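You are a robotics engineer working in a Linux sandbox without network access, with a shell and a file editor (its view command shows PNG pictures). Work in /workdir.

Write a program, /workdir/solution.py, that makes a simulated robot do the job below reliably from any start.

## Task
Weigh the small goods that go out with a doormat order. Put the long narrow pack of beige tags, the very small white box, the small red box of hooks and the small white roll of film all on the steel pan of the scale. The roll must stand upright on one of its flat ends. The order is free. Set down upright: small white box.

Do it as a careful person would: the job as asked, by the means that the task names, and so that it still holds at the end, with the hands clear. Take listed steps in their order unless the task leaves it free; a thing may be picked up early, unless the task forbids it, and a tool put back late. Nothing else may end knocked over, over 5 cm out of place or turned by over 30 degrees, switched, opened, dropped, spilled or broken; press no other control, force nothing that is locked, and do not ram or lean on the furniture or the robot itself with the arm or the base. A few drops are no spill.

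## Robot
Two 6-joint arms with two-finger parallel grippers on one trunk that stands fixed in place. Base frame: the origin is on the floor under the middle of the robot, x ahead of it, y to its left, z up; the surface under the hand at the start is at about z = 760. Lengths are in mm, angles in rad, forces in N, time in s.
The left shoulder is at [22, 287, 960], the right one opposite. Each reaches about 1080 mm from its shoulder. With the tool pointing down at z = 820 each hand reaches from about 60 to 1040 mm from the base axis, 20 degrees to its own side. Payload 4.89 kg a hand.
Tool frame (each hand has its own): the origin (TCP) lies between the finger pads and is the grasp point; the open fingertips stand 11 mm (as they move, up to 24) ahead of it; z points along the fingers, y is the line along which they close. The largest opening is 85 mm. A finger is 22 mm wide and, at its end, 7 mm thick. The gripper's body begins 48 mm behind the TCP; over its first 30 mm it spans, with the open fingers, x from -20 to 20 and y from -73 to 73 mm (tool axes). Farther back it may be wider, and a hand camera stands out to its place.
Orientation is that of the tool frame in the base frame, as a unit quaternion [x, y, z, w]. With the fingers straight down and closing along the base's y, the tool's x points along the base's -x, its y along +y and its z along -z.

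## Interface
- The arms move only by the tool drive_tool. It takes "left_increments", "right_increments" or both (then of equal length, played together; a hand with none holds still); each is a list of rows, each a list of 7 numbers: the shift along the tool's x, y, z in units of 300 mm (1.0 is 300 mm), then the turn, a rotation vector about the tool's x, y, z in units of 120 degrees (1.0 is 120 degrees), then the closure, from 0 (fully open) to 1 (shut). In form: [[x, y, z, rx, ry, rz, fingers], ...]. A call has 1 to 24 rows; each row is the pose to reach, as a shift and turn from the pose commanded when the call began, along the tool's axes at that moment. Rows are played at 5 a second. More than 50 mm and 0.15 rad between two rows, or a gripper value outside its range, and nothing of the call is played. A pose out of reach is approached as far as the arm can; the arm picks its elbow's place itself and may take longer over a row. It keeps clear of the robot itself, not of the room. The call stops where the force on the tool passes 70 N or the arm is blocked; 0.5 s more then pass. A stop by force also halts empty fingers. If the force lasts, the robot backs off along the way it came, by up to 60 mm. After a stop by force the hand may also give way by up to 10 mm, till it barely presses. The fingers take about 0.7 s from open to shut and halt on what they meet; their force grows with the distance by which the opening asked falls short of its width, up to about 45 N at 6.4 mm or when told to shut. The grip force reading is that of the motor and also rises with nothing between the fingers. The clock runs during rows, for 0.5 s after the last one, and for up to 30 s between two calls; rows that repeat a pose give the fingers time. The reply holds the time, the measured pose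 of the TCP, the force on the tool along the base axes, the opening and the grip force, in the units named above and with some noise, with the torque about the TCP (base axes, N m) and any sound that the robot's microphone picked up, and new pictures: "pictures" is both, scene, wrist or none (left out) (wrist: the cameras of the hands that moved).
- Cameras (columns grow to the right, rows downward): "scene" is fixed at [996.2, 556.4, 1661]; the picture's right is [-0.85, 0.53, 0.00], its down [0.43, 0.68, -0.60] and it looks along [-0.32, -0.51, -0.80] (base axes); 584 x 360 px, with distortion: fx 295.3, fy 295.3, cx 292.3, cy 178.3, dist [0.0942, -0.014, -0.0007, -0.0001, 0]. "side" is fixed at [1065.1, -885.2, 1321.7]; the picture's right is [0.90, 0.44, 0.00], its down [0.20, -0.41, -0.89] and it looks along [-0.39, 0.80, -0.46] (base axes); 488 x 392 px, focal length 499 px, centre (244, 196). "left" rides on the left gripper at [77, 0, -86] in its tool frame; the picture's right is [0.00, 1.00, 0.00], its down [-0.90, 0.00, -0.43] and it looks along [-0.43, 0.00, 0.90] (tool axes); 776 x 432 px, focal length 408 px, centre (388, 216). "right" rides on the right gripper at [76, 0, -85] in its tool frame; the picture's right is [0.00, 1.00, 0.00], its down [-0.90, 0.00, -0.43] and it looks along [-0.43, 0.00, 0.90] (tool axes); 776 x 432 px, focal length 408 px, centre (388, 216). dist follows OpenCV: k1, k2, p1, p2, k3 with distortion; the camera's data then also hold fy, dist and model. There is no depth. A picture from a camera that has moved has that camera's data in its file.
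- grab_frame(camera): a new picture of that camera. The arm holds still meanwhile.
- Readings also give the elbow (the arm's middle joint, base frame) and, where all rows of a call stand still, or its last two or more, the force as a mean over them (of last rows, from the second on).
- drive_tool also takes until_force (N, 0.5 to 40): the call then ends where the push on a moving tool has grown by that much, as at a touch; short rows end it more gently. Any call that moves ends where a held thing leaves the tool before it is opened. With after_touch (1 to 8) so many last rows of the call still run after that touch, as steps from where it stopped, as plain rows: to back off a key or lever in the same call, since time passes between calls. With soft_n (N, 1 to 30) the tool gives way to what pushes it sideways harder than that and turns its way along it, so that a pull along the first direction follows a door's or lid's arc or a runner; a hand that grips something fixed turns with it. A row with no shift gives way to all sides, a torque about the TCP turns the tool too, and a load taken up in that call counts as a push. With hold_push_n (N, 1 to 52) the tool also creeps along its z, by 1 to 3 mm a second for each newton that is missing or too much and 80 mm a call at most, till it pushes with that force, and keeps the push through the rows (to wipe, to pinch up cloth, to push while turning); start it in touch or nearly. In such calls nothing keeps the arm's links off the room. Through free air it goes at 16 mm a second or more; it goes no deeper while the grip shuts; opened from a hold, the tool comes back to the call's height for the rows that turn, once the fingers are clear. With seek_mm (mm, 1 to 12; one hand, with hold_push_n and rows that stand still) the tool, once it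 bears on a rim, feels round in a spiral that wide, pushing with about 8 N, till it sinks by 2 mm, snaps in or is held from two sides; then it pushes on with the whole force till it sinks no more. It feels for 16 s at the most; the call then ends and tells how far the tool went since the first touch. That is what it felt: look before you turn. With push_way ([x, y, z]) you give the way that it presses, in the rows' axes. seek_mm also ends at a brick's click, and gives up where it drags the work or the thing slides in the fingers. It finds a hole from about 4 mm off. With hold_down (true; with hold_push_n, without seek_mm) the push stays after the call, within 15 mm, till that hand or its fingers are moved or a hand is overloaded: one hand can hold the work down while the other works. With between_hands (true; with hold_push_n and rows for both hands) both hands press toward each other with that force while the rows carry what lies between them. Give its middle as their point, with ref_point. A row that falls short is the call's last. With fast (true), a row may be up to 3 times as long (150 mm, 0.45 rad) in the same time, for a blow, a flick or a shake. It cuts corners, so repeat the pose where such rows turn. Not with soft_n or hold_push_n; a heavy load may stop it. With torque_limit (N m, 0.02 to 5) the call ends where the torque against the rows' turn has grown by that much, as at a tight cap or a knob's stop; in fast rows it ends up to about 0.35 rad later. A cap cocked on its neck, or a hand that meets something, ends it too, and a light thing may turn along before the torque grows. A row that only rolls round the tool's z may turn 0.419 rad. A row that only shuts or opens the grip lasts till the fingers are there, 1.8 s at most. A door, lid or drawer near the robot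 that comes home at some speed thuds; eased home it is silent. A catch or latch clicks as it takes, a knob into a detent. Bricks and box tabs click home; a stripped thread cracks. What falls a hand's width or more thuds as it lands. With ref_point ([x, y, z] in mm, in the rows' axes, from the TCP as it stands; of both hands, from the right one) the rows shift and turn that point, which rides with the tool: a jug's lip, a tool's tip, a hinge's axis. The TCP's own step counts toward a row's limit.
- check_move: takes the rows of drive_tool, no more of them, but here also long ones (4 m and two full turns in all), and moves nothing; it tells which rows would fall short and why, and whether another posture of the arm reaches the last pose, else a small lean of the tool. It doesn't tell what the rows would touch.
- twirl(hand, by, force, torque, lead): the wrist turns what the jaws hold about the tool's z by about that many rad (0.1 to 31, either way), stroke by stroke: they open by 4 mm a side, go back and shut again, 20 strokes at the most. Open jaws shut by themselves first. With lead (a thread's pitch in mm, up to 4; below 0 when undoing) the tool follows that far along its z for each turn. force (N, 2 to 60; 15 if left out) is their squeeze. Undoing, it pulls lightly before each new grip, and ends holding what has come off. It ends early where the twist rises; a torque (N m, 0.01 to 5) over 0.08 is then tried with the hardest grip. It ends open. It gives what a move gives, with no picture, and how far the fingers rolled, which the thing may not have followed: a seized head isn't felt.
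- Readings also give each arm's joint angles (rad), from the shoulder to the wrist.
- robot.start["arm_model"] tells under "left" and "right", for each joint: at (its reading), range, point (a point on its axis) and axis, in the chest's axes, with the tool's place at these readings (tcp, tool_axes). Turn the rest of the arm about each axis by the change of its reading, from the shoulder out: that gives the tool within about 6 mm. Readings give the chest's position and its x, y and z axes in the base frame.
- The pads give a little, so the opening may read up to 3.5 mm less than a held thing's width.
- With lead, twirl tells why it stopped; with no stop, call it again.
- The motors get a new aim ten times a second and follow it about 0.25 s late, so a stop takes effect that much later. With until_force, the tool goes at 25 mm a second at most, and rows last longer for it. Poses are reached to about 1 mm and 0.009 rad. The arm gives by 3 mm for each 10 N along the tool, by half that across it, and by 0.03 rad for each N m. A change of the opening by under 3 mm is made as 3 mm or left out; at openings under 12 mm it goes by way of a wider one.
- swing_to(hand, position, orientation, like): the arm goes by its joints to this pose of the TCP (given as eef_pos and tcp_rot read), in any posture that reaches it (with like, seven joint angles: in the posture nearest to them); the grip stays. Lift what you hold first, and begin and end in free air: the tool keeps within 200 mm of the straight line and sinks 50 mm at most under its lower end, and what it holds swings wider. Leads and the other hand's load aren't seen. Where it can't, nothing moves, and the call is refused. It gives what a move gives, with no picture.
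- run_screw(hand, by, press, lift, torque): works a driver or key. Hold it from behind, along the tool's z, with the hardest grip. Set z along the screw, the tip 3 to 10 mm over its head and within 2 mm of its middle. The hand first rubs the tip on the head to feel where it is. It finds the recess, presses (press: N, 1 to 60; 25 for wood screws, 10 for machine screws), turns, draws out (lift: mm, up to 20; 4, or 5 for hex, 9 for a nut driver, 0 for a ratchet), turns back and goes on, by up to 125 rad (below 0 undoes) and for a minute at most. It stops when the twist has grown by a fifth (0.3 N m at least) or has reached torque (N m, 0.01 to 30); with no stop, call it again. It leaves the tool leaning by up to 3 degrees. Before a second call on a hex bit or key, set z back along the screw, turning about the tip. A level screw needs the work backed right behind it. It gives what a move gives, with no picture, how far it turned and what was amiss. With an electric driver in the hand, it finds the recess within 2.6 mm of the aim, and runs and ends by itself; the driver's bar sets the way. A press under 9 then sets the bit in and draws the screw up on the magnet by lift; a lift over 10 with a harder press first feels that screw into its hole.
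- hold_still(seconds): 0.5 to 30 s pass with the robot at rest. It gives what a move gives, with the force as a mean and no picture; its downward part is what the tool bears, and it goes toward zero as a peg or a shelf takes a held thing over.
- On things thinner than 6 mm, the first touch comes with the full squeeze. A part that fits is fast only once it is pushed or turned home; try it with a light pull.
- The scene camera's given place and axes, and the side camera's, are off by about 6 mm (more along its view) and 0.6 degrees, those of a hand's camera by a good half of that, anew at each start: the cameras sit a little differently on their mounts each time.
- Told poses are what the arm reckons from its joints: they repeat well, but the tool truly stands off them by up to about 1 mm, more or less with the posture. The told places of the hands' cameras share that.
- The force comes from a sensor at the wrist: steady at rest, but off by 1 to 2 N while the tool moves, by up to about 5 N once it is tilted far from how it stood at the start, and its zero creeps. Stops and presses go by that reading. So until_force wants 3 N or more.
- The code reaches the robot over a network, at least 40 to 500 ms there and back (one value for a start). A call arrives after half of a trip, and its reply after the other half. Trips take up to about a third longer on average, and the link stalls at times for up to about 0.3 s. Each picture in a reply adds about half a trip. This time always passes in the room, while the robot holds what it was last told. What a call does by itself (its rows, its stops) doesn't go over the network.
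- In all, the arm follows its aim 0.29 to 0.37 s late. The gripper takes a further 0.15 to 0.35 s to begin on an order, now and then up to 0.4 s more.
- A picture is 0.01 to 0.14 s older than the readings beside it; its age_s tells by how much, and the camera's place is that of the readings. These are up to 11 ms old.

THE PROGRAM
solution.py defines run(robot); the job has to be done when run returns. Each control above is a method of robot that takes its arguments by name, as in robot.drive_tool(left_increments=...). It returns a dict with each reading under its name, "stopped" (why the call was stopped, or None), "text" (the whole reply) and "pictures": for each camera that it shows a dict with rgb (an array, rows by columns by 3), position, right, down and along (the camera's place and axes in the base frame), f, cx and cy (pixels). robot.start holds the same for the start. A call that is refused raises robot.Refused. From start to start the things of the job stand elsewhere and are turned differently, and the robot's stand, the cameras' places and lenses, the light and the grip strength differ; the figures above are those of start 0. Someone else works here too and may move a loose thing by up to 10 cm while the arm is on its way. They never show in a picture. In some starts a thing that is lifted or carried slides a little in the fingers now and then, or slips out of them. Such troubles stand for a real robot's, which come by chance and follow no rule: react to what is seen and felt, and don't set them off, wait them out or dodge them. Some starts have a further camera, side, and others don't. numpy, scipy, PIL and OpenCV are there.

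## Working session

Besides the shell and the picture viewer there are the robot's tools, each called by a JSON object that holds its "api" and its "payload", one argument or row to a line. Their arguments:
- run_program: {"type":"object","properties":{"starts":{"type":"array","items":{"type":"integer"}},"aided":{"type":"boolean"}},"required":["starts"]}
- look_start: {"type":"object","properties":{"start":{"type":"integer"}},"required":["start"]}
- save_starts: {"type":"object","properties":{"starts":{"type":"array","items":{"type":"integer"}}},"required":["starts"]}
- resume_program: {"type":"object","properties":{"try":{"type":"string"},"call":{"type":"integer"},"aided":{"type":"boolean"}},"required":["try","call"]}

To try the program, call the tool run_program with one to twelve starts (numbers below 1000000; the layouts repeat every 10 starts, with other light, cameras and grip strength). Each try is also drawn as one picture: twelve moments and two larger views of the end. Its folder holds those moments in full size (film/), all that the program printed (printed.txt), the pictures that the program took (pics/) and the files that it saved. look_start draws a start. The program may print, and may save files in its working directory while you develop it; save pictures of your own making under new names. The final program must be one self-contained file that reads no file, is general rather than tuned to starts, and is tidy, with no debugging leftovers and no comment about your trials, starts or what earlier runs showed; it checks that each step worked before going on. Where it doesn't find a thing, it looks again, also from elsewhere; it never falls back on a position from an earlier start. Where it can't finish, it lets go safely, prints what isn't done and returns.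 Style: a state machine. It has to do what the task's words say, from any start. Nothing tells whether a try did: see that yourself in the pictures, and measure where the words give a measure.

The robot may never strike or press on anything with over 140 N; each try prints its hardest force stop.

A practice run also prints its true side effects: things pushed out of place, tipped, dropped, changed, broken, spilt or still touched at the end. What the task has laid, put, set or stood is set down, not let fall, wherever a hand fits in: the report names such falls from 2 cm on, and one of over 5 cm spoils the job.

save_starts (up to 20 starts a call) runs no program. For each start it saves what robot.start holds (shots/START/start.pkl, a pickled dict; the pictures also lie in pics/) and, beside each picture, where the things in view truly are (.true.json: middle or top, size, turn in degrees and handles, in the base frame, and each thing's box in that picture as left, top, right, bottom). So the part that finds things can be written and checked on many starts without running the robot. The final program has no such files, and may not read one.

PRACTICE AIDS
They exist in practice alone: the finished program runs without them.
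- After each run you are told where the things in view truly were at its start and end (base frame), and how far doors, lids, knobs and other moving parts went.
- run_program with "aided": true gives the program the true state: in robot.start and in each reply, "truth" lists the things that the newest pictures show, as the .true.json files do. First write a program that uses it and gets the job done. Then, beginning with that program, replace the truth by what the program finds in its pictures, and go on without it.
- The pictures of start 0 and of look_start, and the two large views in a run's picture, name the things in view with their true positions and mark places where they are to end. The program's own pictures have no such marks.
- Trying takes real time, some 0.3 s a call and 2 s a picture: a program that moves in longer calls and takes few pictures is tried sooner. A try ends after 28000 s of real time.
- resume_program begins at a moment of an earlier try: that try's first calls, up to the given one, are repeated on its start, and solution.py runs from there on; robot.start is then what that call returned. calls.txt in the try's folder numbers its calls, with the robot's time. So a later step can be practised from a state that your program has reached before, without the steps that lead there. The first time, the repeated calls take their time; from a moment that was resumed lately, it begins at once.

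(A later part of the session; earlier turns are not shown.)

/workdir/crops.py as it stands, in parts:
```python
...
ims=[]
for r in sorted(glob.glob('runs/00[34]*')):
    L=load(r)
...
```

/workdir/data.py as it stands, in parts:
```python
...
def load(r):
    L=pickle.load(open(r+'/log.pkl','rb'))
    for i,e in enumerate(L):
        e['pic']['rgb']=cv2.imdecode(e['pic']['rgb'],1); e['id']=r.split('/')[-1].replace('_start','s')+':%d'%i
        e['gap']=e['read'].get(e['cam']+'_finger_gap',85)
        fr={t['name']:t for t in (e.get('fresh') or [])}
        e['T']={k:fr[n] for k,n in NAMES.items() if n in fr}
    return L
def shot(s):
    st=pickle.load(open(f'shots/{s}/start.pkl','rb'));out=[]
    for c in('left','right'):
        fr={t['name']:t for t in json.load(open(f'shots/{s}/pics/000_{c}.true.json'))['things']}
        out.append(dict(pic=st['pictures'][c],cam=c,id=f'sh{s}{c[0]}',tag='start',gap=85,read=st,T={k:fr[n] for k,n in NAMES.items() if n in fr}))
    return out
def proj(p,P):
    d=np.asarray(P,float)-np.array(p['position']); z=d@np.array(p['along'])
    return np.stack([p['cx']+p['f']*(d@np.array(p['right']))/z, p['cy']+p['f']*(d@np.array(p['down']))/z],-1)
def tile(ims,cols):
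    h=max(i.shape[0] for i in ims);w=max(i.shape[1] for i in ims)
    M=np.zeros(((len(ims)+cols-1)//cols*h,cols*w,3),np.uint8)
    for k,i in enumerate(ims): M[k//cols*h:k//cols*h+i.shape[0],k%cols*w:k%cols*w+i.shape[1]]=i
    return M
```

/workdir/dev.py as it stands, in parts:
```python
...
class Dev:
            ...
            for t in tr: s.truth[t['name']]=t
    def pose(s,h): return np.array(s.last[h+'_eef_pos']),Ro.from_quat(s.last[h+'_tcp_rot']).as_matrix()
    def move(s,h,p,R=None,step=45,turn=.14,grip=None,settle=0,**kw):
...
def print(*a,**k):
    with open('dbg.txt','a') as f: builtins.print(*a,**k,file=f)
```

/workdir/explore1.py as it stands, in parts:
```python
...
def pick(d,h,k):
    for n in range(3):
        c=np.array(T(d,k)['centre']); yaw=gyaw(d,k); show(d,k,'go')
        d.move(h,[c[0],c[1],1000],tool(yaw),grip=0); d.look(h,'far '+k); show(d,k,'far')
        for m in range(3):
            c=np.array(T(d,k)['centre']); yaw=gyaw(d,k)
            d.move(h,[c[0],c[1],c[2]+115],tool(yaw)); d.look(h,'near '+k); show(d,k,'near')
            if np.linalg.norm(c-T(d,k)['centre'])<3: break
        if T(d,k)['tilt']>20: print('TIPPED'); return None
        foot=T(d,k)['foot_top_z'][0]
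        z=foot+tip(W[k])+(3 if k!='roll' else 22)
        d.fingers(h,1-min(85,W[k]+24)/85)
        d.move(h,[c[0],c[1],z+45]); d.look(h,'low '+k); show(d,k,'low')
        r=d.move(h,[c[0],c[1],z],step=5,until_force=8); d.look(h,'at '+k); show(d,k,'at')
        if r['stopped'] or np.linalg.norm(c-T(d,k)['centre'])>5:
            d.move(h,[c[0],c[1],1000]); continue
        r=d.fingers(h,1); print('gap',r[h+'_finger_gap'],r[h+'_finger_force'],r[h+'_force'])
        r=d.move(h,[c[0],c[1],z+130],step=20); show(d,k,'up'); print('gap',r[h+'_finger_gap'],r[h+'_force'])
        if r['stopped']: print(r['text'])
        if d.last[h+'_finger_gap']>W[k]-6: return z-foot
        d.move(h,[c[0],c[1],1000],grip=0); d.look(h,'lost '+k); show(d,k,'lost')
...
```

View /workdir/v/a.png

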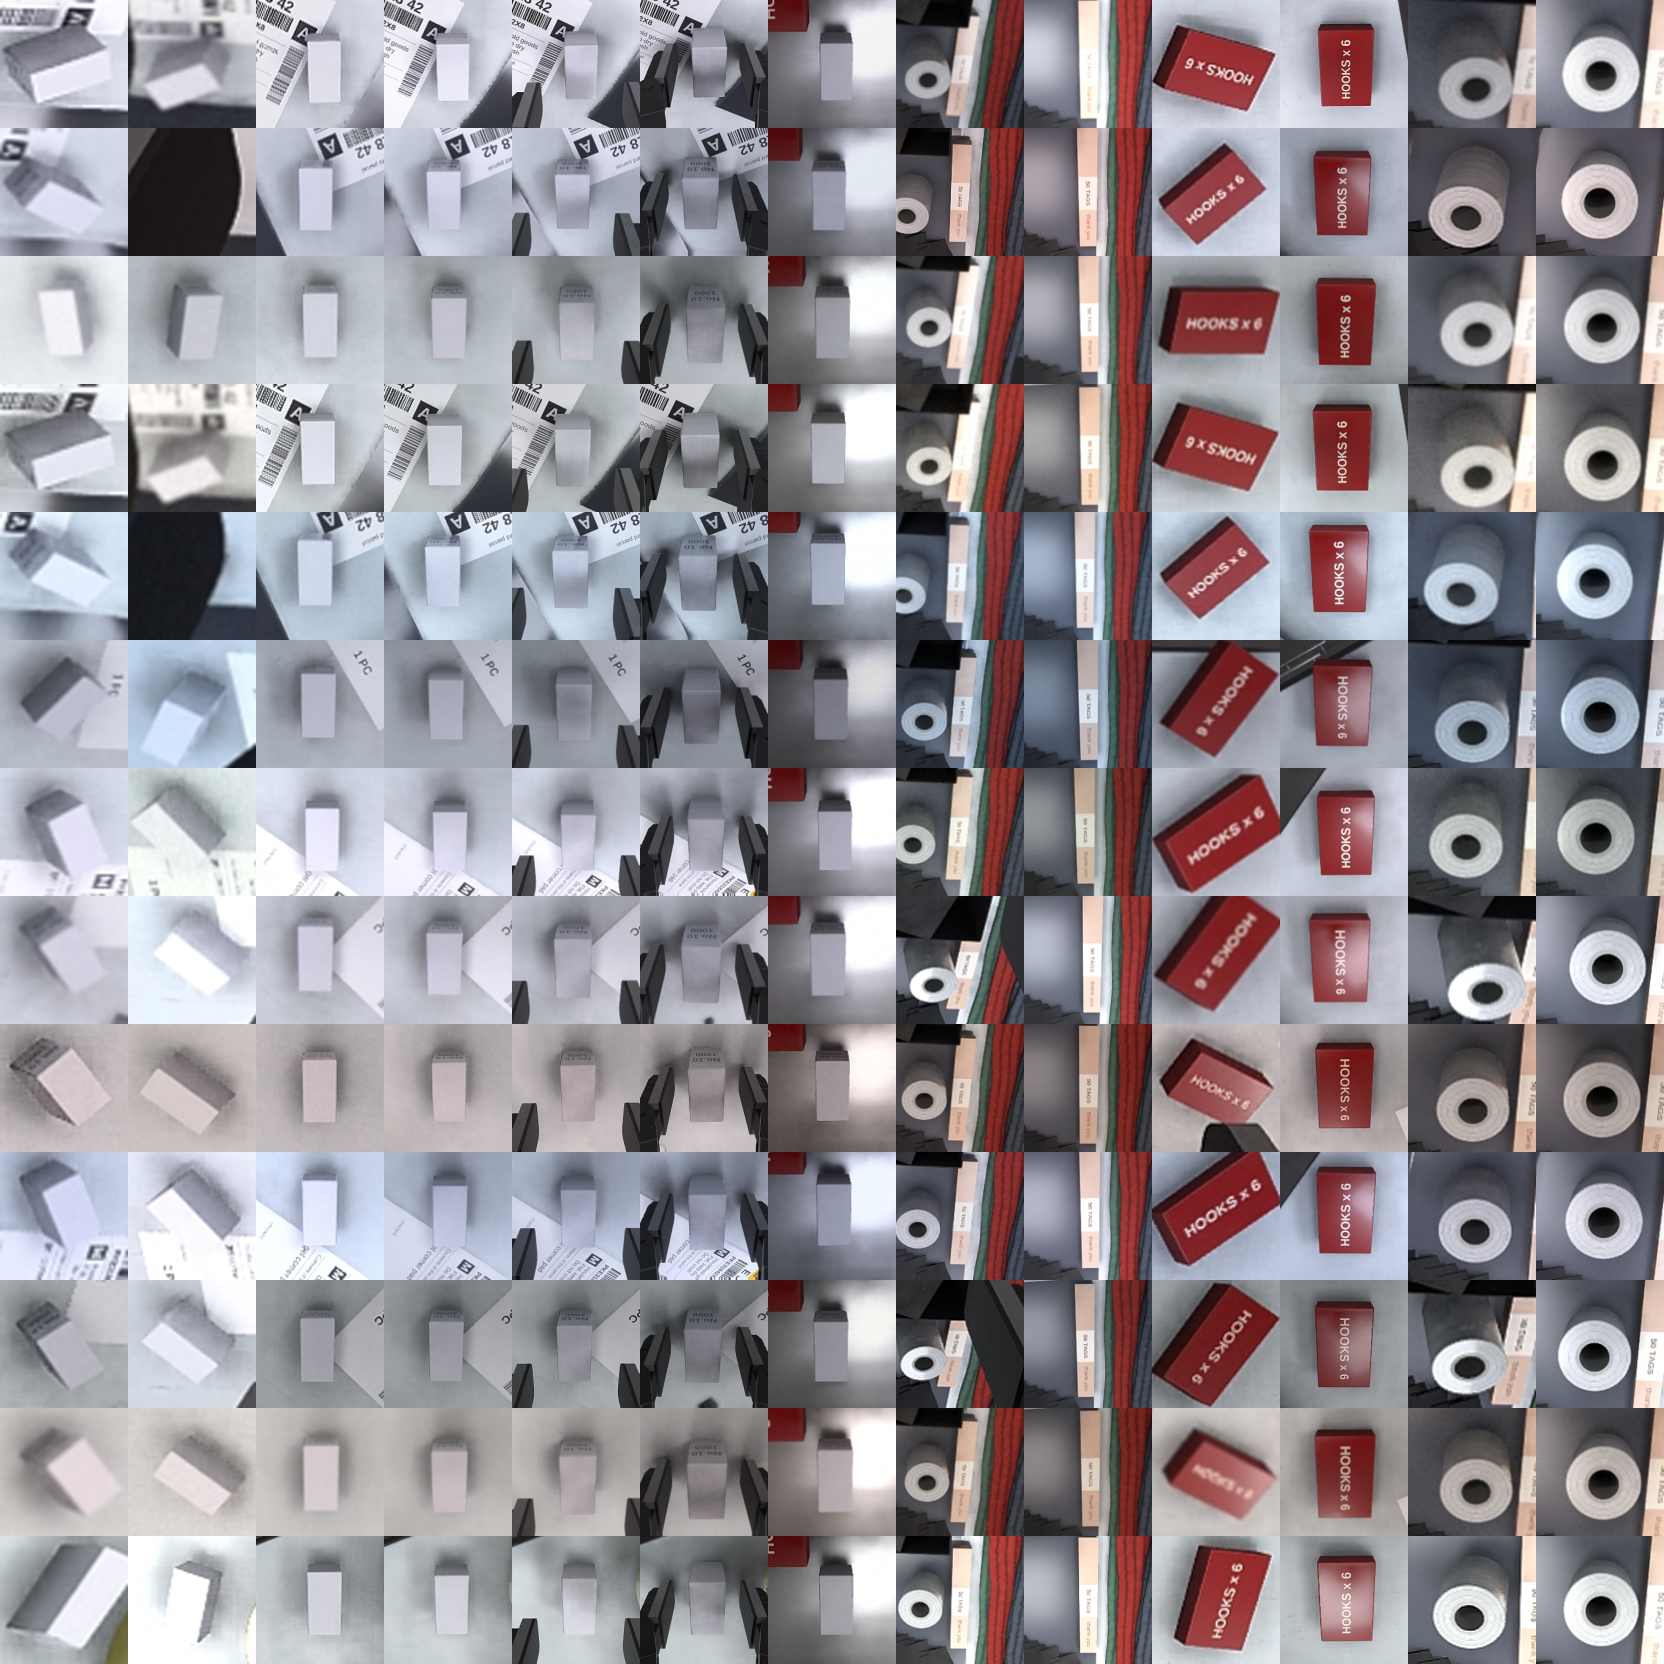

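```bash
cd /workdir; mkdir -p src; cat > src/00_head.py <<'E'
"""Weigh the small goods: tags, white box, red box and film roll go on the pan of the scale.

The hand cameras find the things by fitting their outlines to the edges in a picture. A state
machine then takes one thing at a time; what lies out of reach of the arm beside the scale is
passed to it by way of a free spot on the table. Lengths are in mm, angles in rad, forces in N.
"""
import itertools
from dataclasses import dataclass, field, replace
from functools import cached_property

import cv2
import numpy as np
from scipy import ndimage
from scipy.sparse import csr_matrix
from scipy.sparse.csgraph import dijkstra
from scipy.spatial.transform import Rotation

TABLE_Z = 760.0
PAN_Z = TABLE_Z + 105.0
HANDS = ("left", "right")
UP = np.array([0.0, 0.0, 1.0])


# ---------------------------------------------------------------- small helpers

def ramp(value, low, high):
    """0 at low, 1 at high, straight between and level beyond."""
    return np.clip((value - low) / (high - low), 0.0, 1.0)


def wrap(angle, period=2 * np.pi):
    return (angle + period / 2) % period - period / 2


def about_z(angle):
    c, s = np.cos(angle), np.sin(angle)
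    return np.array([[c, -s, 0.0], [s, c, 0.0], [0.0, 0.0, 1.0]])


def about_y(angle):
    c, s = np.cos(angle), np.sin(angle)
    return np.array([[c, 0.0, s], [0.0, 1.0, 0.0], [-s, 0.0, c]])


def lattice(*axes):
    """Every combination of the given values, one to a row."""
    return np.stack(np.meshgrid(*axes, indexing="ij"), -1).reshape(-1, len(axes)).astype(float)


def span(low, high, step):
    """Evenly spaced values from low to high, at most step apart."""
    return np.linspace(low, high, int(np.ceil(abs(high - low) / step)) + 1)
E
cat > src/10_shapes.py <<'E'


# ---------------------------------------------------------------- shapes of the things

@dataclass(eq=False)
class Shape:
    """A convex thing as it rests on z = 0, with its longer side along x."""
    size: np.ndarray
    ends: np.ndarray        # the two ends of each edge
    normals: np.ndarray     # the normals of the two faces that meet in each edge
    smooth: np.ndarray      # edges of a round wall, which show only as its outline
    paint: dict             # colour name: points on the thing that have this colour
    round: bool = False     # round as seen from above
    turns: tuple = (-np.pi / 2, np.pi / 2)

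    @property
    def radius(self):
        return self.size[0] / 2 if self.round else float(np.hypot(*self.size[:2])) / 2


def box(size, colour, along=(-0.3, 0.0, 0.3), across=(-0.25, 0.25), **options):
    size = np.array(size, float)
    ends, normals = [], []
    for axis, first, second in itertools.product(range(3), (-1, 1), (-1, 1)):
        run, one, other = np.roll(np.eye(3), -axis, 0)
        middle = first * one + second * other + UP
        ends.append([(middle - run) * size / 2, (middle + run) * size / 2])
        normals.append([first * one, second * other])
    paint = {colour: lattice(along, across, [1.0]) * size}
    return Shape(size, np.array(ends), np.array(normals), np.zeros(12, bool), paint, **options)


def circle(radius, height, count, start=0.0):
    angles = 2 * np.pi * (np.arange(count) + start) / count
    return np.stack([radius * np.cos(angles), radius * np.sin(angles), np.full(count, height)], -1)


def reel(width, height, bore, colour, core=None, sides=20):
    """A roll of film or tape that stands on a flat end."""
    outward = circle(1.0, 0.0, sides, 0.5)
    ends, normals, smooth = [], [], []
    for level, face in ((0.0, -UP), (height, UP)):
        for radius, beside in ((width / 2, outward), (bore / 2, [face] * sides)):
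            rim = circle(radius, level, sides)
            ends += list(zip(rim, np.roll(rim, -1, 0)))
            normals += [(face, normal) for normal in beside]
            smooth += [False] * sides
    ends += list(zip(circle(width / 2, 0.0, sides), circle(width / 2, height, sides)))
    normals += list(zip(outward, np.roll(outward, 1, 0)))
    smooth += [True] * sides
    paint = {colour: circle((width + bore) / 4, height, 10)}
    if core:
        paint[core] = circle(bore / 5, height, 3)
    return Shape(np.array([width, width, height], float), np.array(ends), np.array(normals),
                 np.array(smooth), paint, round=True, turns=(0.0, 0.0))


def laid_down(standing, colour):
    """The same roll on its side, with its axis along x."""
    width, _, length = standing.size
    tip = about_y(np.pi / 2)
    size = np.array([length, width, width])
    paint = {colour: lattice((-0.3, 0.0, 0.3), (-0.15, 0.15), [0.97]) * size}
    return Shape(size, standing.ends @ tip.T + [-length / 2, 0.0, width / 2],
                 standing.normals @ tip.T, standing.smooth, paint)


PAN = box((220, 296, 10), "neutral", turns=(-0.5, 0.5))
BLACK_BOX = box((195, 190, 74), "dark", along=(-0.4, 0.0, 0.4), across=(-0.4, 0.0, 0.4))
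TAPE = reel(101, 46, 76, "yellow")
ROLL = reel(58, 62, 24, "film", core="bore")
TAG_ENDS = (-0.44, -0.32, -0.2, 0.2, 0.32, 0.44)
SHAPES = {
    "red": [box(size, "red") for size in ((70, 45, 24), (70, 24, 45), (45, 24, 70))],
    "white": [box(size, "white", along=(-0.25, 0.0, 0.25), across=(-0.12, 0.12))
              for size in ((40, 21, 26), (40, 26, 21), (26, 21, 40))],
    "roll": [ROLL, laid_down(ROLL, "film")],
    "tags": [box(size, "beige", along=TAG_ENDS) for size in ((165, 26, 16), (165, 16, 26))],
}


@dataclass(eq=False)
class Sighting:
    """A shape at a place: the middle of its foot, and its turn about the vertical."""
    shape: Shape
    foot: np.ndarray
    yaw: float
    score: float = 0.0

    @property
    def middle(self):
        return self.foot + UP * self.shape.size[2] / 2

    def apart(self, other):
        return float(np.linalg.norm(self.foot[:2] - other.foot[:2]))
E
cat > src/20_vision.py <<'E'


# ---------------------------------------------------------------- seeing

class View:
    """A picture of a hand camera, with the edges and colours that shapes are matched against."""
    DIRECTIONS = 12

    def __init__(self, picture, own_fingers):
        self.rgb = np.asarray(picture["rgb"], np.float32)
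        self.eye = np.array(picture["position"], float)
        self.axes = np.array([picture["right"], picture["down"], picture["along"]], float)
        self.focal = float(picture["f"])
        self.centre = np.array([picture["cx"], picture["cy"]], float)
        self.height, self.width = self.rgb.shape[:2]
        hidden = np.zeros((self.height, self.width), np.uint8)
        for corners in own_fingers:
            cv2.fillConvexPoly(hidden, cv2.convexHull(self.project(corners).astype(np.int32)), 1)
        hidden = cv2.dilate(hidden, np.ones((25, 25), np.uint8))
        hidden[:2] = hidden[-2:] = hidden[:, :2] = hidden[:, -2:] = 1
        self.open = hidden == 0
        self.widened = {}

    def project(self, points):
        local = (points - self.eye) @ self.axes.T
        return self.centre + self.focal * local[..., :2] / np.maximum(local[..., 2:], 10.0)

    def pixels(self, spots):
        """Indices into a flattened picture; spots outside it fall on its hidden border."""
        columns = np.clip(spots[..., 0], 0, self.width - 1).astype(np.int32)
        rows = np.clip(spots[..., 1], 0, self.height - 1).astype(np.int32)
        return rows * self.width + columns

    def shows(self, points):
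        return self.open.ravel()[self.pixels(self.project(points))]

    @cached_property
    def edges(self):
        """For each direction, how surely a clean edge of that direction passes each pixel."""
        logs = np.log(self.rgb + 30.0)
        red, green, blue = np.moveaxis(logs, -1, 0)
        tint = cv2.GaussianBlur(np.dstack([red + blue - 2 * green, red - blue]), (0, 0), 0.8)
        image = cv2.GaussianBlur(np.dstack([logs.mean(-1), tint]), (0, 0), 0.9)
        slope_x = cv2.Sobel(image, -1, 1, 0, scale=1 / 8)
        slope_y = cv2.Sobel(image, -1, 0, 1, scale=1 / 8)
        x, y = np.meshgrid(np.arange(-5, 6), np.arange(-5, 6))
        maps = []
        for angle in np.arange(self.DIRECTIONS) * np.pi / self.DIRECTIONS:
            c, s = float(np.cos(angle)), float(np.sin(angle))
            along, across = x * c + y * s, y * c - x * s
            stroke = np.exp(-along ** 2 / 16 - across ** 2 / 0.6)
            flanks = np.exp(-along ** 2 / 4 - (abs(across) - 3) ** 2 / 0.8)
            step = self.strength(cv2.filter2D(slope_y * c - slope_x * s, -1, stroke / stroke.sum()))
            crest = np.maximum(step - cv2.filter2D(step, -1, flanks / flanks.sum()), 0)
            clutter = cv2.filter2D(self.strength(slope_x * c + slope_y * s), -1, stroke / stroke.sum())
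            maps.append(crest / (crest + 0.7 * clutter + 0.002))
        return np.array(maps)

    @staticmethod
    def strength(slopes):
        return np.sqrt(cv2.transform(slopes * slopes, np.ones((1, 3))))

    def edges_within(self, slack):
        if slack not in self.widened:
            disc = cv2.getStructuringElement(cv2.MORPH_ELLIPSE, (2 * slack + 1, 2 * slack + 1))
            self.widened[slack] = np.array([cv2.dilate(one, disc) for one in self.edges]).ravel()
        return self.widened[slack]

    @cached_property
    def colours(self):
        """How well each pixel fits each named colour, whatever the exposure and the colour cast."""
        soft = cv2.GaussianBlur(self.rgb, (0, 0), 1.2) + 1.0
        grey, top = soft.mean(-1), soft.max(-1)
        plain = self.open & (top - soft.min(-1) < 0.25 * top) & (top < 250)
        cast = np.ones(3, np.float32)
        if plain.sum() > 500:
            cast = np.median(soft[plain & (grey >= np.percentile(grey[plain], 60))], 0)
        burnt = ramp(grey, 228, 248)
        balanced = soft * (cast.mean() / cast) ** (1 - burnt[..., None])
        red, green, blue = np.moveaxis(balanced, -1, 0)
        light = grey / np.percentile(grey[self.open], 92)
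        neutral = ramp(1 - balanced.min(-1) / balanced.max(-1), 0.2, 0.1)
        warmth = (red - blue) / red
        hue = (green - blue) / np.maximum(red - blue, 1.0)
        rough = np.hypot(cv2.Sobel(grey, -1, 1, 0), cv2.Sobel(grey, -1, 0, 1)) / (8 * grey)
        even = ramp(cv2.blur(rough, (5, 5)), 0.03, 0.012)
        beige = ramp(warmth, 0.03, 0.1) * ramp(warmth, 0.6, 0.45) * ramp(hue, 0.08, 0.2)
        return {
            "red": ramp(warmth, 0.06, 0.2) * ramp(hue, 0.3, 0.18),
            "beige": np.maximum(beige * ramp(light, 0.2, 0.35), 0.75 * burnt),
            "yellow": ramp(warmth, 0.15, 0.35) * ramp(hue, 0.5, 0.7),
            "white": neutral * ramp(light, 0.3, 0.45) * (0.5 + 0.5 * even),
            "film": neutral * ramp(light, 0.25, 0.4),
            "bore": ramp(light, 0.55, 0.35),
            "dark": ramp(light, 0.55, 0.35),
            "neutral": neutral * ramp(light, 0.15, 0.25),
            "table": neutral * ramp(light, 0.45, 0.6),
        }

    def spots(self, points, poses):
        """Where a shape's points appear in the picture, for each pose (x, y, z, yaw) of it."""
        c, s = np.cos(poses[:, 3:]), np.sin(poses[:, 3:])
        x, y, z = points.T
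        return self.project(np.stack([c * x - s * y, s * x + c * y, 0 * c + z], -1) + poses[:, None, :3])

    def paint_match(self, shape, poses):
        match = np.ones(len(poses))
        for colour, points in shape.paint.items():
            at = self.pixels(self.spots(points, poses))
            seen = self.open.ravel()[at]
            match *= (self.colours[colour].ravel()[at] * seen).sum(1) / np.maximum(seen.sum(1), len(points) / 2)
        return match

    def outline_match(self, shape, poses, slack, samples):
        """The mean edge strength along the outline that the shape would show in each pose."""
        c, s = np.cos(poses[:, 3]), np.sin(poses[:, 3])
        x, y, z = (self.eye - poses[:, :3]).T
        eye = np.stack([c * x + s * y, c * y - s * x, z], -1)
        middles = shape.ends.mean(1)
        one, other = (eye @ normals.T > (middles * normals).sum(1) for normals in np.moveaxis(shape.normals, 1, 0))
        visible = np.where(shape.smooth, one ^ other, one | other)
        used = visible.any(0)
        start, stop = (self.spots(ends, poses).astype(np.float32) for ends in np.moveaxis(shape.ends[used], 1, 0))
        run = stop - start
        direction = np.rint(np.arctan2(run[..., 1], run[..., 0]) * self.DIRECTIONS / np.pi).astype(np.int32)
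        fractions = (np.arange(samples, dtype=np.float32)[:, None] + 1) / (samples + 1)
        at = self.pixels(start[:, :, None] + run[:, :, None] * fractions)
        seen = self.open.ravel()[at]
        found = self.edges_within(slack)[(direction % self.DIRECTIONS * self.open.size)[..., None] + at] * seen
        weight = visible[:, used] * np.hypot(run[..., 0], run[..., 1]) * (0.5 + 0.5 * middles[used, 2] / shape.size[2])
        in_view = np.maximum((weight * seen.mean(-1)).sum(1), 0.75 * weight.sum(1))
        return (weight * found.mean(-1)).sum(1) / np.maximum(in_view, 1.0)

    def match(self, shape, poses, slack, samples):
        scores = self.paint_match(shape, poses)
        likely = np.flatnonzero(scores > 0.45)
        result = np.zeros(len(poses))
        for part in np.array_split(likely, len(likely) * len(shape.ends) // 40000 + 1):
            if len(part):
                result[part] = ramp(scores[part], 0.1, 0.85) * self.outline_match(shape, poses[part], slack, samples)
        return result

    def refine(self, shape, pose, step):
        """Climb to the best pose nearby; its height may give a little, as the camera's own does."""
        level = pose[2]
        sight = (pose[:3] + UP * shape.size[2] - self.eye) / (pose[2] + shape.size[2] - self.eye[2])
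        moves = lattice((0, -1, 1), (0, -1, 1), (0, -1, 1), (0,) if shape.round else (0, -1, 1))
        per_mm = self.focal / np.linalg.norm(pose[:3] - self.eye)
        samples = int(np.clip(150 / len(shape.ends), 2, 12))
        while step * per_mm > 0.4:
            shifts = moves * [step, step, 0.0, step / shape.radius]
            shifts[:, :3] += moves[:, 2:3] * sight * 2.0
            for _ in range(6):
                poses = pose + shifts
                scores = self.match(shape, poses, int(step * per_mm * 0.6), samples)
                best = int(np.argmax(scores * (abs(poses[:, 2] - level) < 5)))
                pose = poses[best]
                if best == 0:
                    break
            step /= 2
        score = float(self.match(shape, pose[None], 1, samples)[0])
        return Sighting(shape, np.array([pose[0], pose[1], level]), float(pose[3]), score)

    def find(self, shape, level, area, count=3):
        """The best fits of a shape that rests at the given level, within area (two xy corners)."""
        step = float(np.clip(shape.size[1] / 7, 3.0, 9.0))
        places = lattice(span(area[0][0], area[1][0], step), span(area[0][1], area[1][1], step), [level])
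        tops = places + UP * shape.size[2]
        places = places[self.shows(tops) & (np.linalg.norm(tops - self.eye, axis=1) < 750)]
        if not len(places):
            return []
        yaws = span(*shape.turns, 1.3 * step / shape.radius)
        ranges = np.linalg.norm(places + UP * shape.size[2] - self.eye, axis=1)
        slacks = np.rint(0.7 * step * self.focal / ranges).astype(int)
        scores = np.zeros((len(places), len(yaws)))
        for slack, (index, yaw) in itertools.product(np.unique(slacks), enumerate(yaws)):
            chosen = slacks == slack
            poses = np.column_stack([places[chosen], np.full(chosen.sum(), yaw)])
            scores[chosen, index] = self.match(shape, poses, int(slack), 4 if len(shape.ends) < 20 else 1)
        best, found = scores.max(1), []
        while len(found) < 3 * count and best.max() > 0.25:
            index = int(best.argmax())
            found.append(self.refine(shape, np.append(places[index], yaws[scores[index].argmax()]), step * 0.7))
            best[np.linalg.norm(places - places[index], axis=1) < shape.size[1] / 2] = 0
        return distinct(found)[:count]


def distinct(sightings):
    """The sightings, best first, without those that share a place with a better one."""
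    kept = []
    for one in sorted(sightings, key=lambda sighting: -sighting.score):
        if all(one.apart(other) > other.shape.size[1] * 0.8 for other in kept):
            kept.append(one)
    return kept
E
cat > src/30_hand.py <<'E'


# ---------------------------------------------------------------- the hand's own shape

MAX_GAP = 85.0


def fingertip(gap):
    """How far the fingertips stand ahead of the TCP at this opening."""
    return np.sqrt(57.15 ** 2 - (gap / 2 - 5.2) ** 2) - 32.9


def finger_parts(gap):
    """The corners of the convex parts of both fingers and of the palm, in the tool frame."""
    half, tip = gap / 2, fingertip(gap)
    knuckle = (np.interp(gap, (0, 43, 85), (62, 68, 71)), -np.interp(gap, (0, 43, 85), (66, 80, 94)))
    sections = (
        (11, [(half, tip), (half + 7, tip), (half + 13, tip - 7), (half + 13, tip - 42), (half, tip - 42)]),
        (18, [(half + 2, tip - 42), (half + 32, tip - 47), knuckle, (5, -80)]),
        (20, [(0, -50), (22, -50), (42, -85), (0, -85)]),
    )
    return [np.array([(x, side * y, z) for x in (-width, width) for y, z in outline])
            for side in (-1, 1) for width, outline in sections]
E
cat > build.sh <<'E'
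cd /workdir; cat src/*.py > sol.py
E
cat > tp.py <<'E'
import sys,time,re,os
os.system('bash build.sh')
from data import *
import sol
from sol import *
cv2.setNumThreads(1)
SH={'red':SHAPES['red'][0],'white':SHAPES['white'][0],'roll':ROLL,'tags':SHAPES['tags'][0],'pan':PAN,'crate':BLACK_BOX,'tape':TAPE}
def view(e):
    h=e['cam'];R=Rotation.from_quat(e['read'][h+'_tcp_rot']).as_matrix();p=np.array(e['read'][h+'_eef_pos'])
    return View(e['pic'],[c@R.T+p for c in finger_parts(e['gap'])])
def truth(e,k):
    t=e['T'][k];y=np.radians(t['yaw'])
    if k=='pan': return np.array(t['top'])-[0,0,10],y+np.pi/2
    if k in('white','tags','crate'): y+=np.pi/2
    return np.array([*t['centre'][:2],t['foot_top_z'][0]]),y
def draw(im,v,s,col):
    P=v.spots(s.shape.ends.reshape(-1,3),np.array([[*s.foot,s.yaw]])).reshape(-1,2,2)
    for a,b in P: cv2.line(im,tuple((a*8-4).astype(int)),tuple((b*8-4).astype(int)),col,1,cv2.LINE_AA,3)
    cv2.putText(im,'%.2f'%s.score,tuple(P.reshape(-1,2).min(0).astype(int)),0,.45,col,1)
AREA=((330,-700),(1050,550))
if __name__=='__main__':
    L=load('runs/004_start16');ims=[]
    for e in [L[i] for i in (0,1,2,3,4,13,14,15)]:
        t=time.time();v=view(e);v.edges;v.colours;tt=[time.time()-t]
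        im=e['pic']['rgb'][:,:,::-1].copy();im[~v.open]=im[~v.open]//2+np.array([60,0,0],np.uint8)
        for (k,s),col in zip(SH.items(),[(0,0,255),(255,0,255),(0,160,0),(0,140,255),(255,200,0),(0,255,255),(255,0,0)]):
            t=time.time()
            for f in v.find(s,855 if k=='pan' else 760,AREA,2): draw(im,v,f,col)
            tt.append(time.time()-t)
        print(np.round(tt,1));ims.append(im)
    cv2.imwrite('v/a.png',tile(ims,2))
E
python3 tp.py
```

```text
[0.9 0.4 6.9 0.2 4.1 0.9 0.6 0. ]
[0.6 0.4 3.6 0.2 4.8 0.8 1.  0. ]
[0.6 0.5 2.7 0.2 4.3 0.8 0.9 0. ]
[0.7 0.5 5.4 0.3 4.8 0.8 0.9 0. ]
[0.7 0.5 4.6 0.3 5.8 0.7 0.7 0. ]
[ 0.6  0.   1.   0.3  0.4 13.   0.2  0. ]
[0.6 0.  1.2 0.  0.3 0.  0.1 0. ]
[0.6 0.4 1.6 1.5 1.  2.1 0.4 0. ]
```

View /workdir/v/a.png

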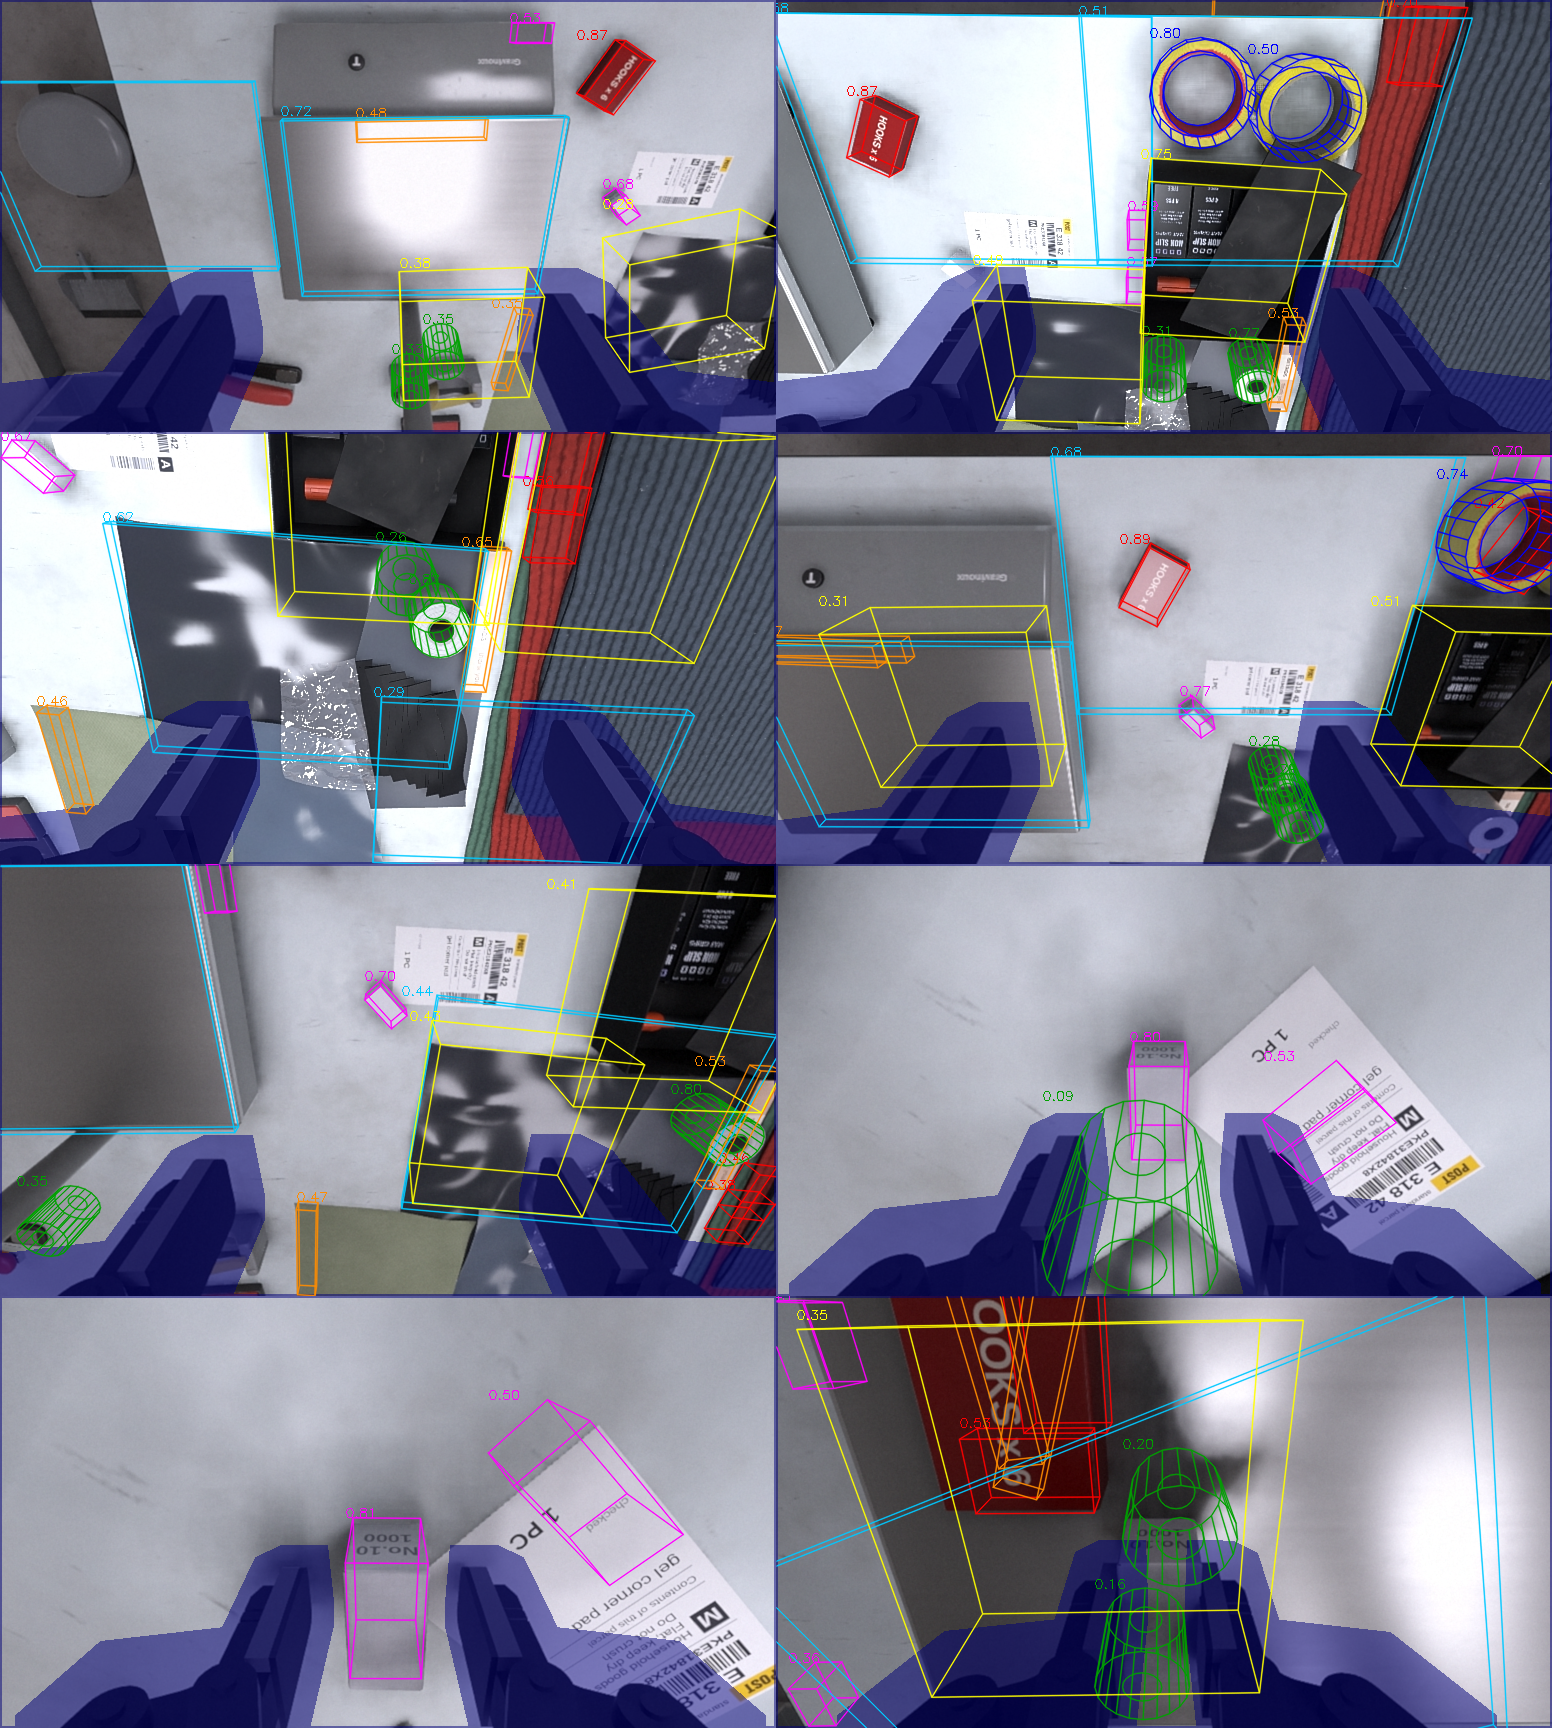

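```bash
cd /workdir; cat > t2.py <<'E'
from tp import *
ims=[]
for r in ('runs/004_start16','runs/004_start8'):
    L=load(r);e=L[0];v=view(e);c=np.array(e['T']['pan']['top'])
    Y,X=np.meshgrid(np.arange(-194,194,.5),np.arange(-140,140,.65))
    uv=v.project(np.dstack([X+c[0],Y+c[1],X*0+865]))-.5
    o=cv2.remap(e['pic']['rgb'],uv[...,0].astype('f4'),uv[...,1].astype('f4'),1)[:,:,::-1].copy()
    for y in(-160,-150,150,160): cv2.line(o,(int((y+194)*2),190),(int((y+194)*2),240),(0,0,255),1)
    for x in(-120,-110,110,120): cv2.line(o,(200,int((x+140)/.65)),(250,int((x+140)/.65)),(0,0,255),1)
    ims.append(o)
L=load('runs/004_start16')
for e in(L[3],L[13]): ims.append(cv2.cvtColor((view(e).edges.max(0)*255).astype('u1'),8))
cv2.imwrite('v/a.png',tile(ims,2))
E
python3 t2.py
```

```text
(no output)
```

View /workdir/v/a.png

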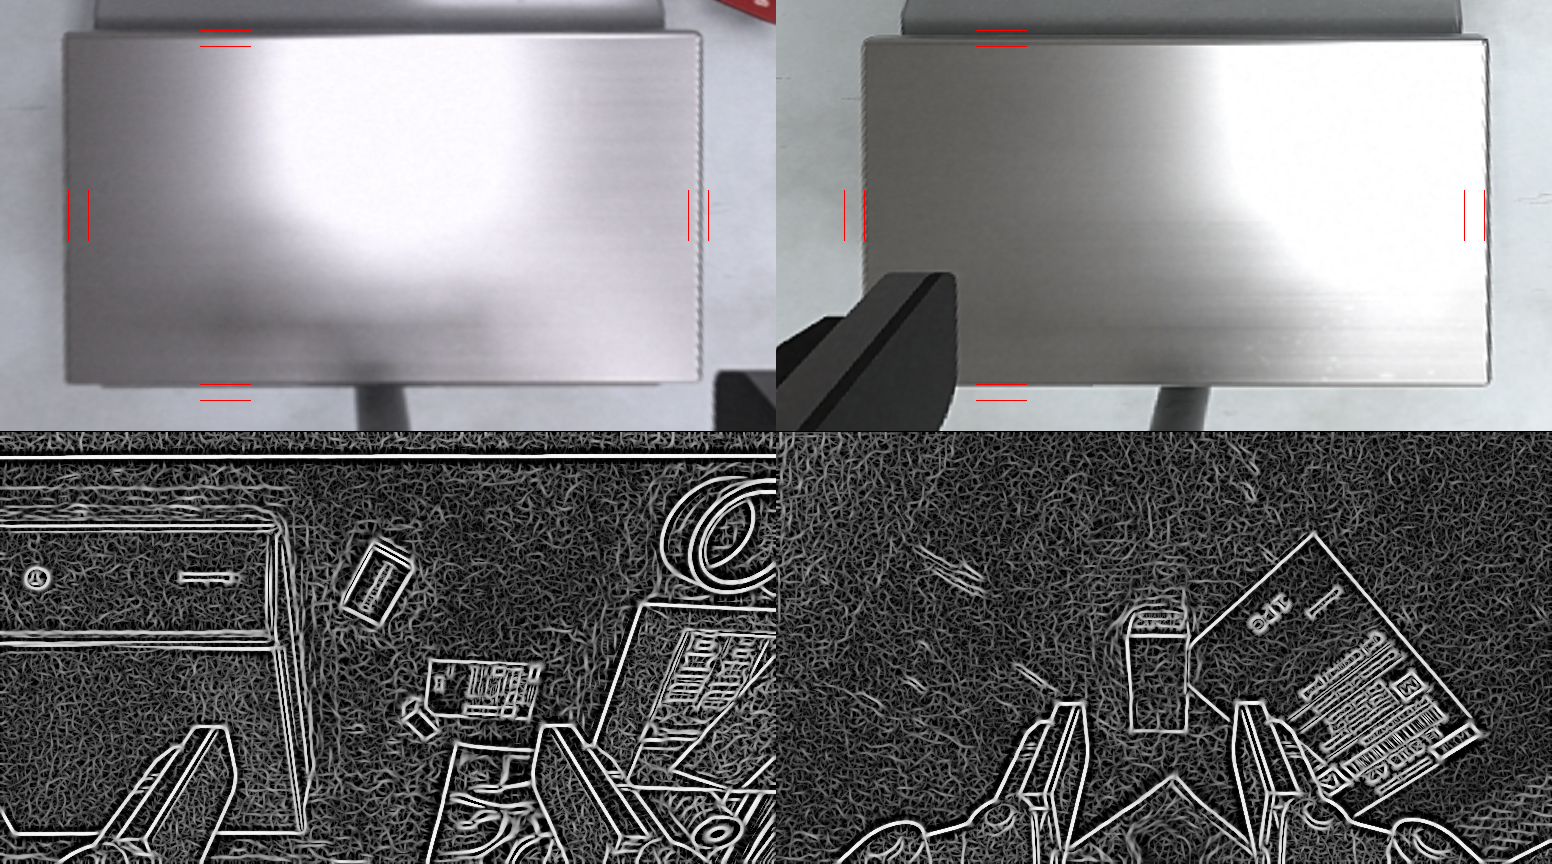

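```bash
cd /workdir; python3 - <<'E'
import re
p='src/20_vision.py';s=open(p).read()
s=s.replace("""            maps.append(crest / (crest + 0.7 * clutter + 0.002))
        return np.array(maps)
""","""            maps.append(255 * ramp(crest / (crest + 0.7 * clutter + 0.002), 0.28, 0.75) * self.open)
        return np.array(maps, np.uint8)
""")
a=s.index("    def spots(");b=s.index("    def refine(")
s=s[:a]+'''    def spots(self, points, poses):
        """The columns and rows at which a shape's points appear, for each pose (x, y, z, yaw)."""
        x, y, z = points.T
        terms = np.column_stack([poses[:, :3] - self.eye, np.cos(poses[:, 3]), np.sin(poses[:, 3]), np.ones(len(poses))])
        right, down, ahead = (
            terms.astype(np.float32) @ np.array([0 * x + a, 0 * x + b, 0 * x + c, a * x + b * y, b * x - a * y, c * z], np.float32)
            for a, b, c in self.axes)
        scale = self.focal / np.maximum(ahead, 10.0)
        return right * scale + float(self.centre[0]), down * scale + float(self.centre[1])

    def paint_match(self, shape, poses):
        match = np.ones(len(poses))
        for colour, points in shape.paint.items():
            at = self.pixels(*self.spots(points, poses))
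            seen = self.open.ravel()[at]
            match *= (self.colours[colour].ravel()[at] * seen).sum(1) / np.maximum(seen.sum(1), len(points) / 2)
        return match

    def outline_match(self, shape, poses, slack, samples):
        """How well the edges that the shape would show in each pose are there, from 0 to 1."""
        c, s = np.cos(poses[:, 3]), np.sin(poses[:, 3])
        x, y, z = (self.eye - poses[:, :3]).T
        eye = np.stack([c * x + s * y, c * y - s * x, z], -1)
        middles = shape.ends.mean(1)
        one, other = (eye @ normals.T > (middles * normals).sum(1) for normals in np.moveaxis(shape.normals, 1, 0))
        visible = np.where(shape.smooth, one ^ other, one | other)
        used = visible.any(0)
        (u, v), (end_u, end_v) = (self.spots(ends, poses) for ends in np.moveaxis(shape.ends[used], 1, 0))
        du, dv = end_u - u, end_v - v
        length = np.hypot(du, dv) + 0.1
        layer = np.rint(np.arctan2(dv, du) * (self.DIRECTIONS / np.pi)).astype(np.int32) % self.DIRECTIONS * self.open.size
        edges = self.edges_within(slack)
        found, seen = np.zeros_like(u), np.zeros_like(u)
        for fraction in np.linspace(0, 1, samples + 2)[1:-1].tolist():
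            at = self.pixels(u + du * fraction, v + dv * fraction)
            found += edges[layer + at]
            seen += self.open.ravel()[at]
        found, seen = found / (255 * samples), seen / samples
        weight = visible[:, used] * np.minimum(length / 8, np.sqrt(length / 8)) * (0.4 + 0.6 * middles[used, 2] / shape.size[2])
        in_view = np.maximum((weight * seen).sum(1), 0.8 * weight.sum(1)) + 0.01
        if not shape.smooth.any() and slack < 2:
            for fraction in (-9 / length, 1 + 9 / length):
                found -= 0.25 * seen * edges[layer + self.pixels(u + du * fraction, v + dv * fraction)] / 255
        return (weight * found).sum(1) / in_view

    def match(self, shape, poses, slack, samples):
        paint = self.paint_match(shape, poses)
        likely = np.flatnonzero(paint > 0.45)
        scores = np.zeros(len(poses))
        for part in np.array_split(likely, len(likely) * len(shape.ends) // 30000 + 1):
            if len(part):
                scores[part] = ramp(paint[part], 0.1, 0.85) * self.outline_match(shape, poses[part], slack, samples)
        return scores

'''+s[b:]
s=s.replace('''    def pixels(self, spots):
        """Indices into a flattened picture; spots outside it fall on its hidden border."""
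        columns = np.clip(spots[..., 0], 0, self.width - 1).astype(np.int32)
        rows = np.clip(spots[..., 1], 0, self.height - 1).astype(np.int32)
        return rows * self.width + columns
''','''    def pixels(self, columns, rows):
        """Indices into a flattened picture; spots outside it fall on its hidden border."""
        return (np.clip(rows, 0, self.height - 1).astype(np.int32) * self.width
                + np.clip(columns, 0, self.width - 1).astype(np.int32))
''').replace("self.pixels(self.project(points))","self.pixels(*np.moveaxis(self.project(points), -1, 0))")
s=s.replace("np.ones((25, 25), np.uint8)","np.ones((19, 19), np.uint8)")
s=s.replace('''scores[chosen, index] = self.match(shape, poses, int(slack), 4 if len(shape.ends) < 20 else 1)''','''scores[chosen, index] = self.match(shape, poses, int(slack), 3 if len(shape.ends) < 20 else 1)''')
s=s.replace('''ramp(hue, 0.08, 0.2)
''','''ramp(hue, 0.08, 0.2) * ramp(hue, 1.15, 0.95)
''')
open(p,'w').write(s)
p='src/10_shapes.py';s=open(p).read()
s=s.replace("box((220, 296, 10)","box((226, 315, 10)")
open(p,'w').write(s)
p='tp.py';s=open(p).read()
s=s.replace("P=v.spots(s.shape.ends.reshape(-1,3),np.array([[*s.foot,s.yaw]])).reshape(-1,2,2)","P=np.stack(v.spots(s.shape.ends.reshape(-1,3),np.array([[*s.foot,s.yaw]])),-1).reshape(-1,2,2)")
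open(p,'w').write(s)
E
cat > te.py <<'E'
import os;os.environ['OPENBLAS_NUM_THREADS']='1'
from tp import *
from multiprocessing import Pool
def one(e,kinds):
    v=view(e);out=[]
    for k in kinds:
        s=SH[k];lev=855 if k=='pan' else 760;area=AREA;T=None;vis=0
        if k in e['T']:
            T,y=truth(e,k)
            if T[2]>850 and k!='pan': lev=865
            if abs(T[2]-lev)>4: continue
            vis=v.shows(s.ends.reshape(-1,3)[s.ends.reshape(-1,3)[:,2]>1]@about_z(y).T+T).mean()
        if e['tag'] not in('survey','start'):
            if T is None: continue
            area=(T[:2]-120,T[:2]+120)
        t=time.time();F=v.find(s,lev,area,4);t=time.time()-t
        tr=[f for f in F if T is not None and np.linalg.norm(f.foot[:2]-T[:2])<(9 if e['tag'] not in('survey','start') else 15) and (s.round or abs(wrap(f.yaw-y,np.pi/2 if k=='crate' else np.pi))<.2)]
        fa=[f for f in F if f not in tr]
        if k=='tape' and 'tape2' in e['T']: fa=[f for f in fa if np.linalg.norm(f.foot[:2]-e['T']['tape2']['centre'][:2])>20]
        out.append(dict(id=e['id'],tag=e['tag'].split()[0],k=k,vis=vis,t=t,ts=tr[0].score if tr else 0,fs=fa[0].score if fa else 0,fp=fa[0].foot if fa else None,err=tr[0].foot[:2]-T[:2] if tr else None,ey=wrap(tr[0].yaw-y,np.pi/2) if tr and not s.round else 0))
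    return out
def job(a):
    out=[]
    for e in (load(a) if isinstance(a,str) else shot(a)):
        w=e['tag'].split()
        if w[0] in('survey','start'): ks=list(SH)
        elif w[0]=='final': ks=['red','white','roll','tags']
        elif w[0] in('far','near','low','at','left','lost'): ks=[w[1]]
        else: continue
        out+=one(e,[k for k in ks if k in KS])
    return out
KS=sys.argv[1].split(',') if len(sys.argv)>1 else list(SH)
if __name__=='__main__':
    with Pool(2) as p: R=sum(p.map(job,sorted(glob.glob('runs/00[34]*'))+list(range(40)),1),[])
    pickle.dump(R,open('te.pkl','wb'))
    for k in KS:
        for tg in('start','survey','far','near','low','at','left','final'):
            A=[r for r in R if r['k']==k and r['tag']==tg];V=[r for r in A if r['vis']>(.99 if tg in('start','survey') else .3)]
            if not V: continue
            ts=np.array([r['ts'] for r in V]);fs=np.array([r['fs'] for r in A]);er=[np.linalg.norm(r['err']) for r in V if r['ts']] or [0]
            print('%-5s %-6s n%3d true min/10%%/med %.2f %.2f %.2f  false med/90%%/max %.2f %.2f %.2f wrong %d err %.1f/%.1f yaw %.1f t %.1f'%(k,tg,len(V),*np.percentile(ts,[0,10,50]),*np.percentile(fs,[50,90,100]),sum(r['fs']>r['ts'] for r in V),np.median(er),max(er),np.degrees(max(abs(r['ey']) for r in V)),np.mean([r['t'] for r in A])))
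E
time python3 te.py
```

```text
Still running in the background as job /tmp/bash_jobs.1000/9f69d78d8203 (pid 1952).
```

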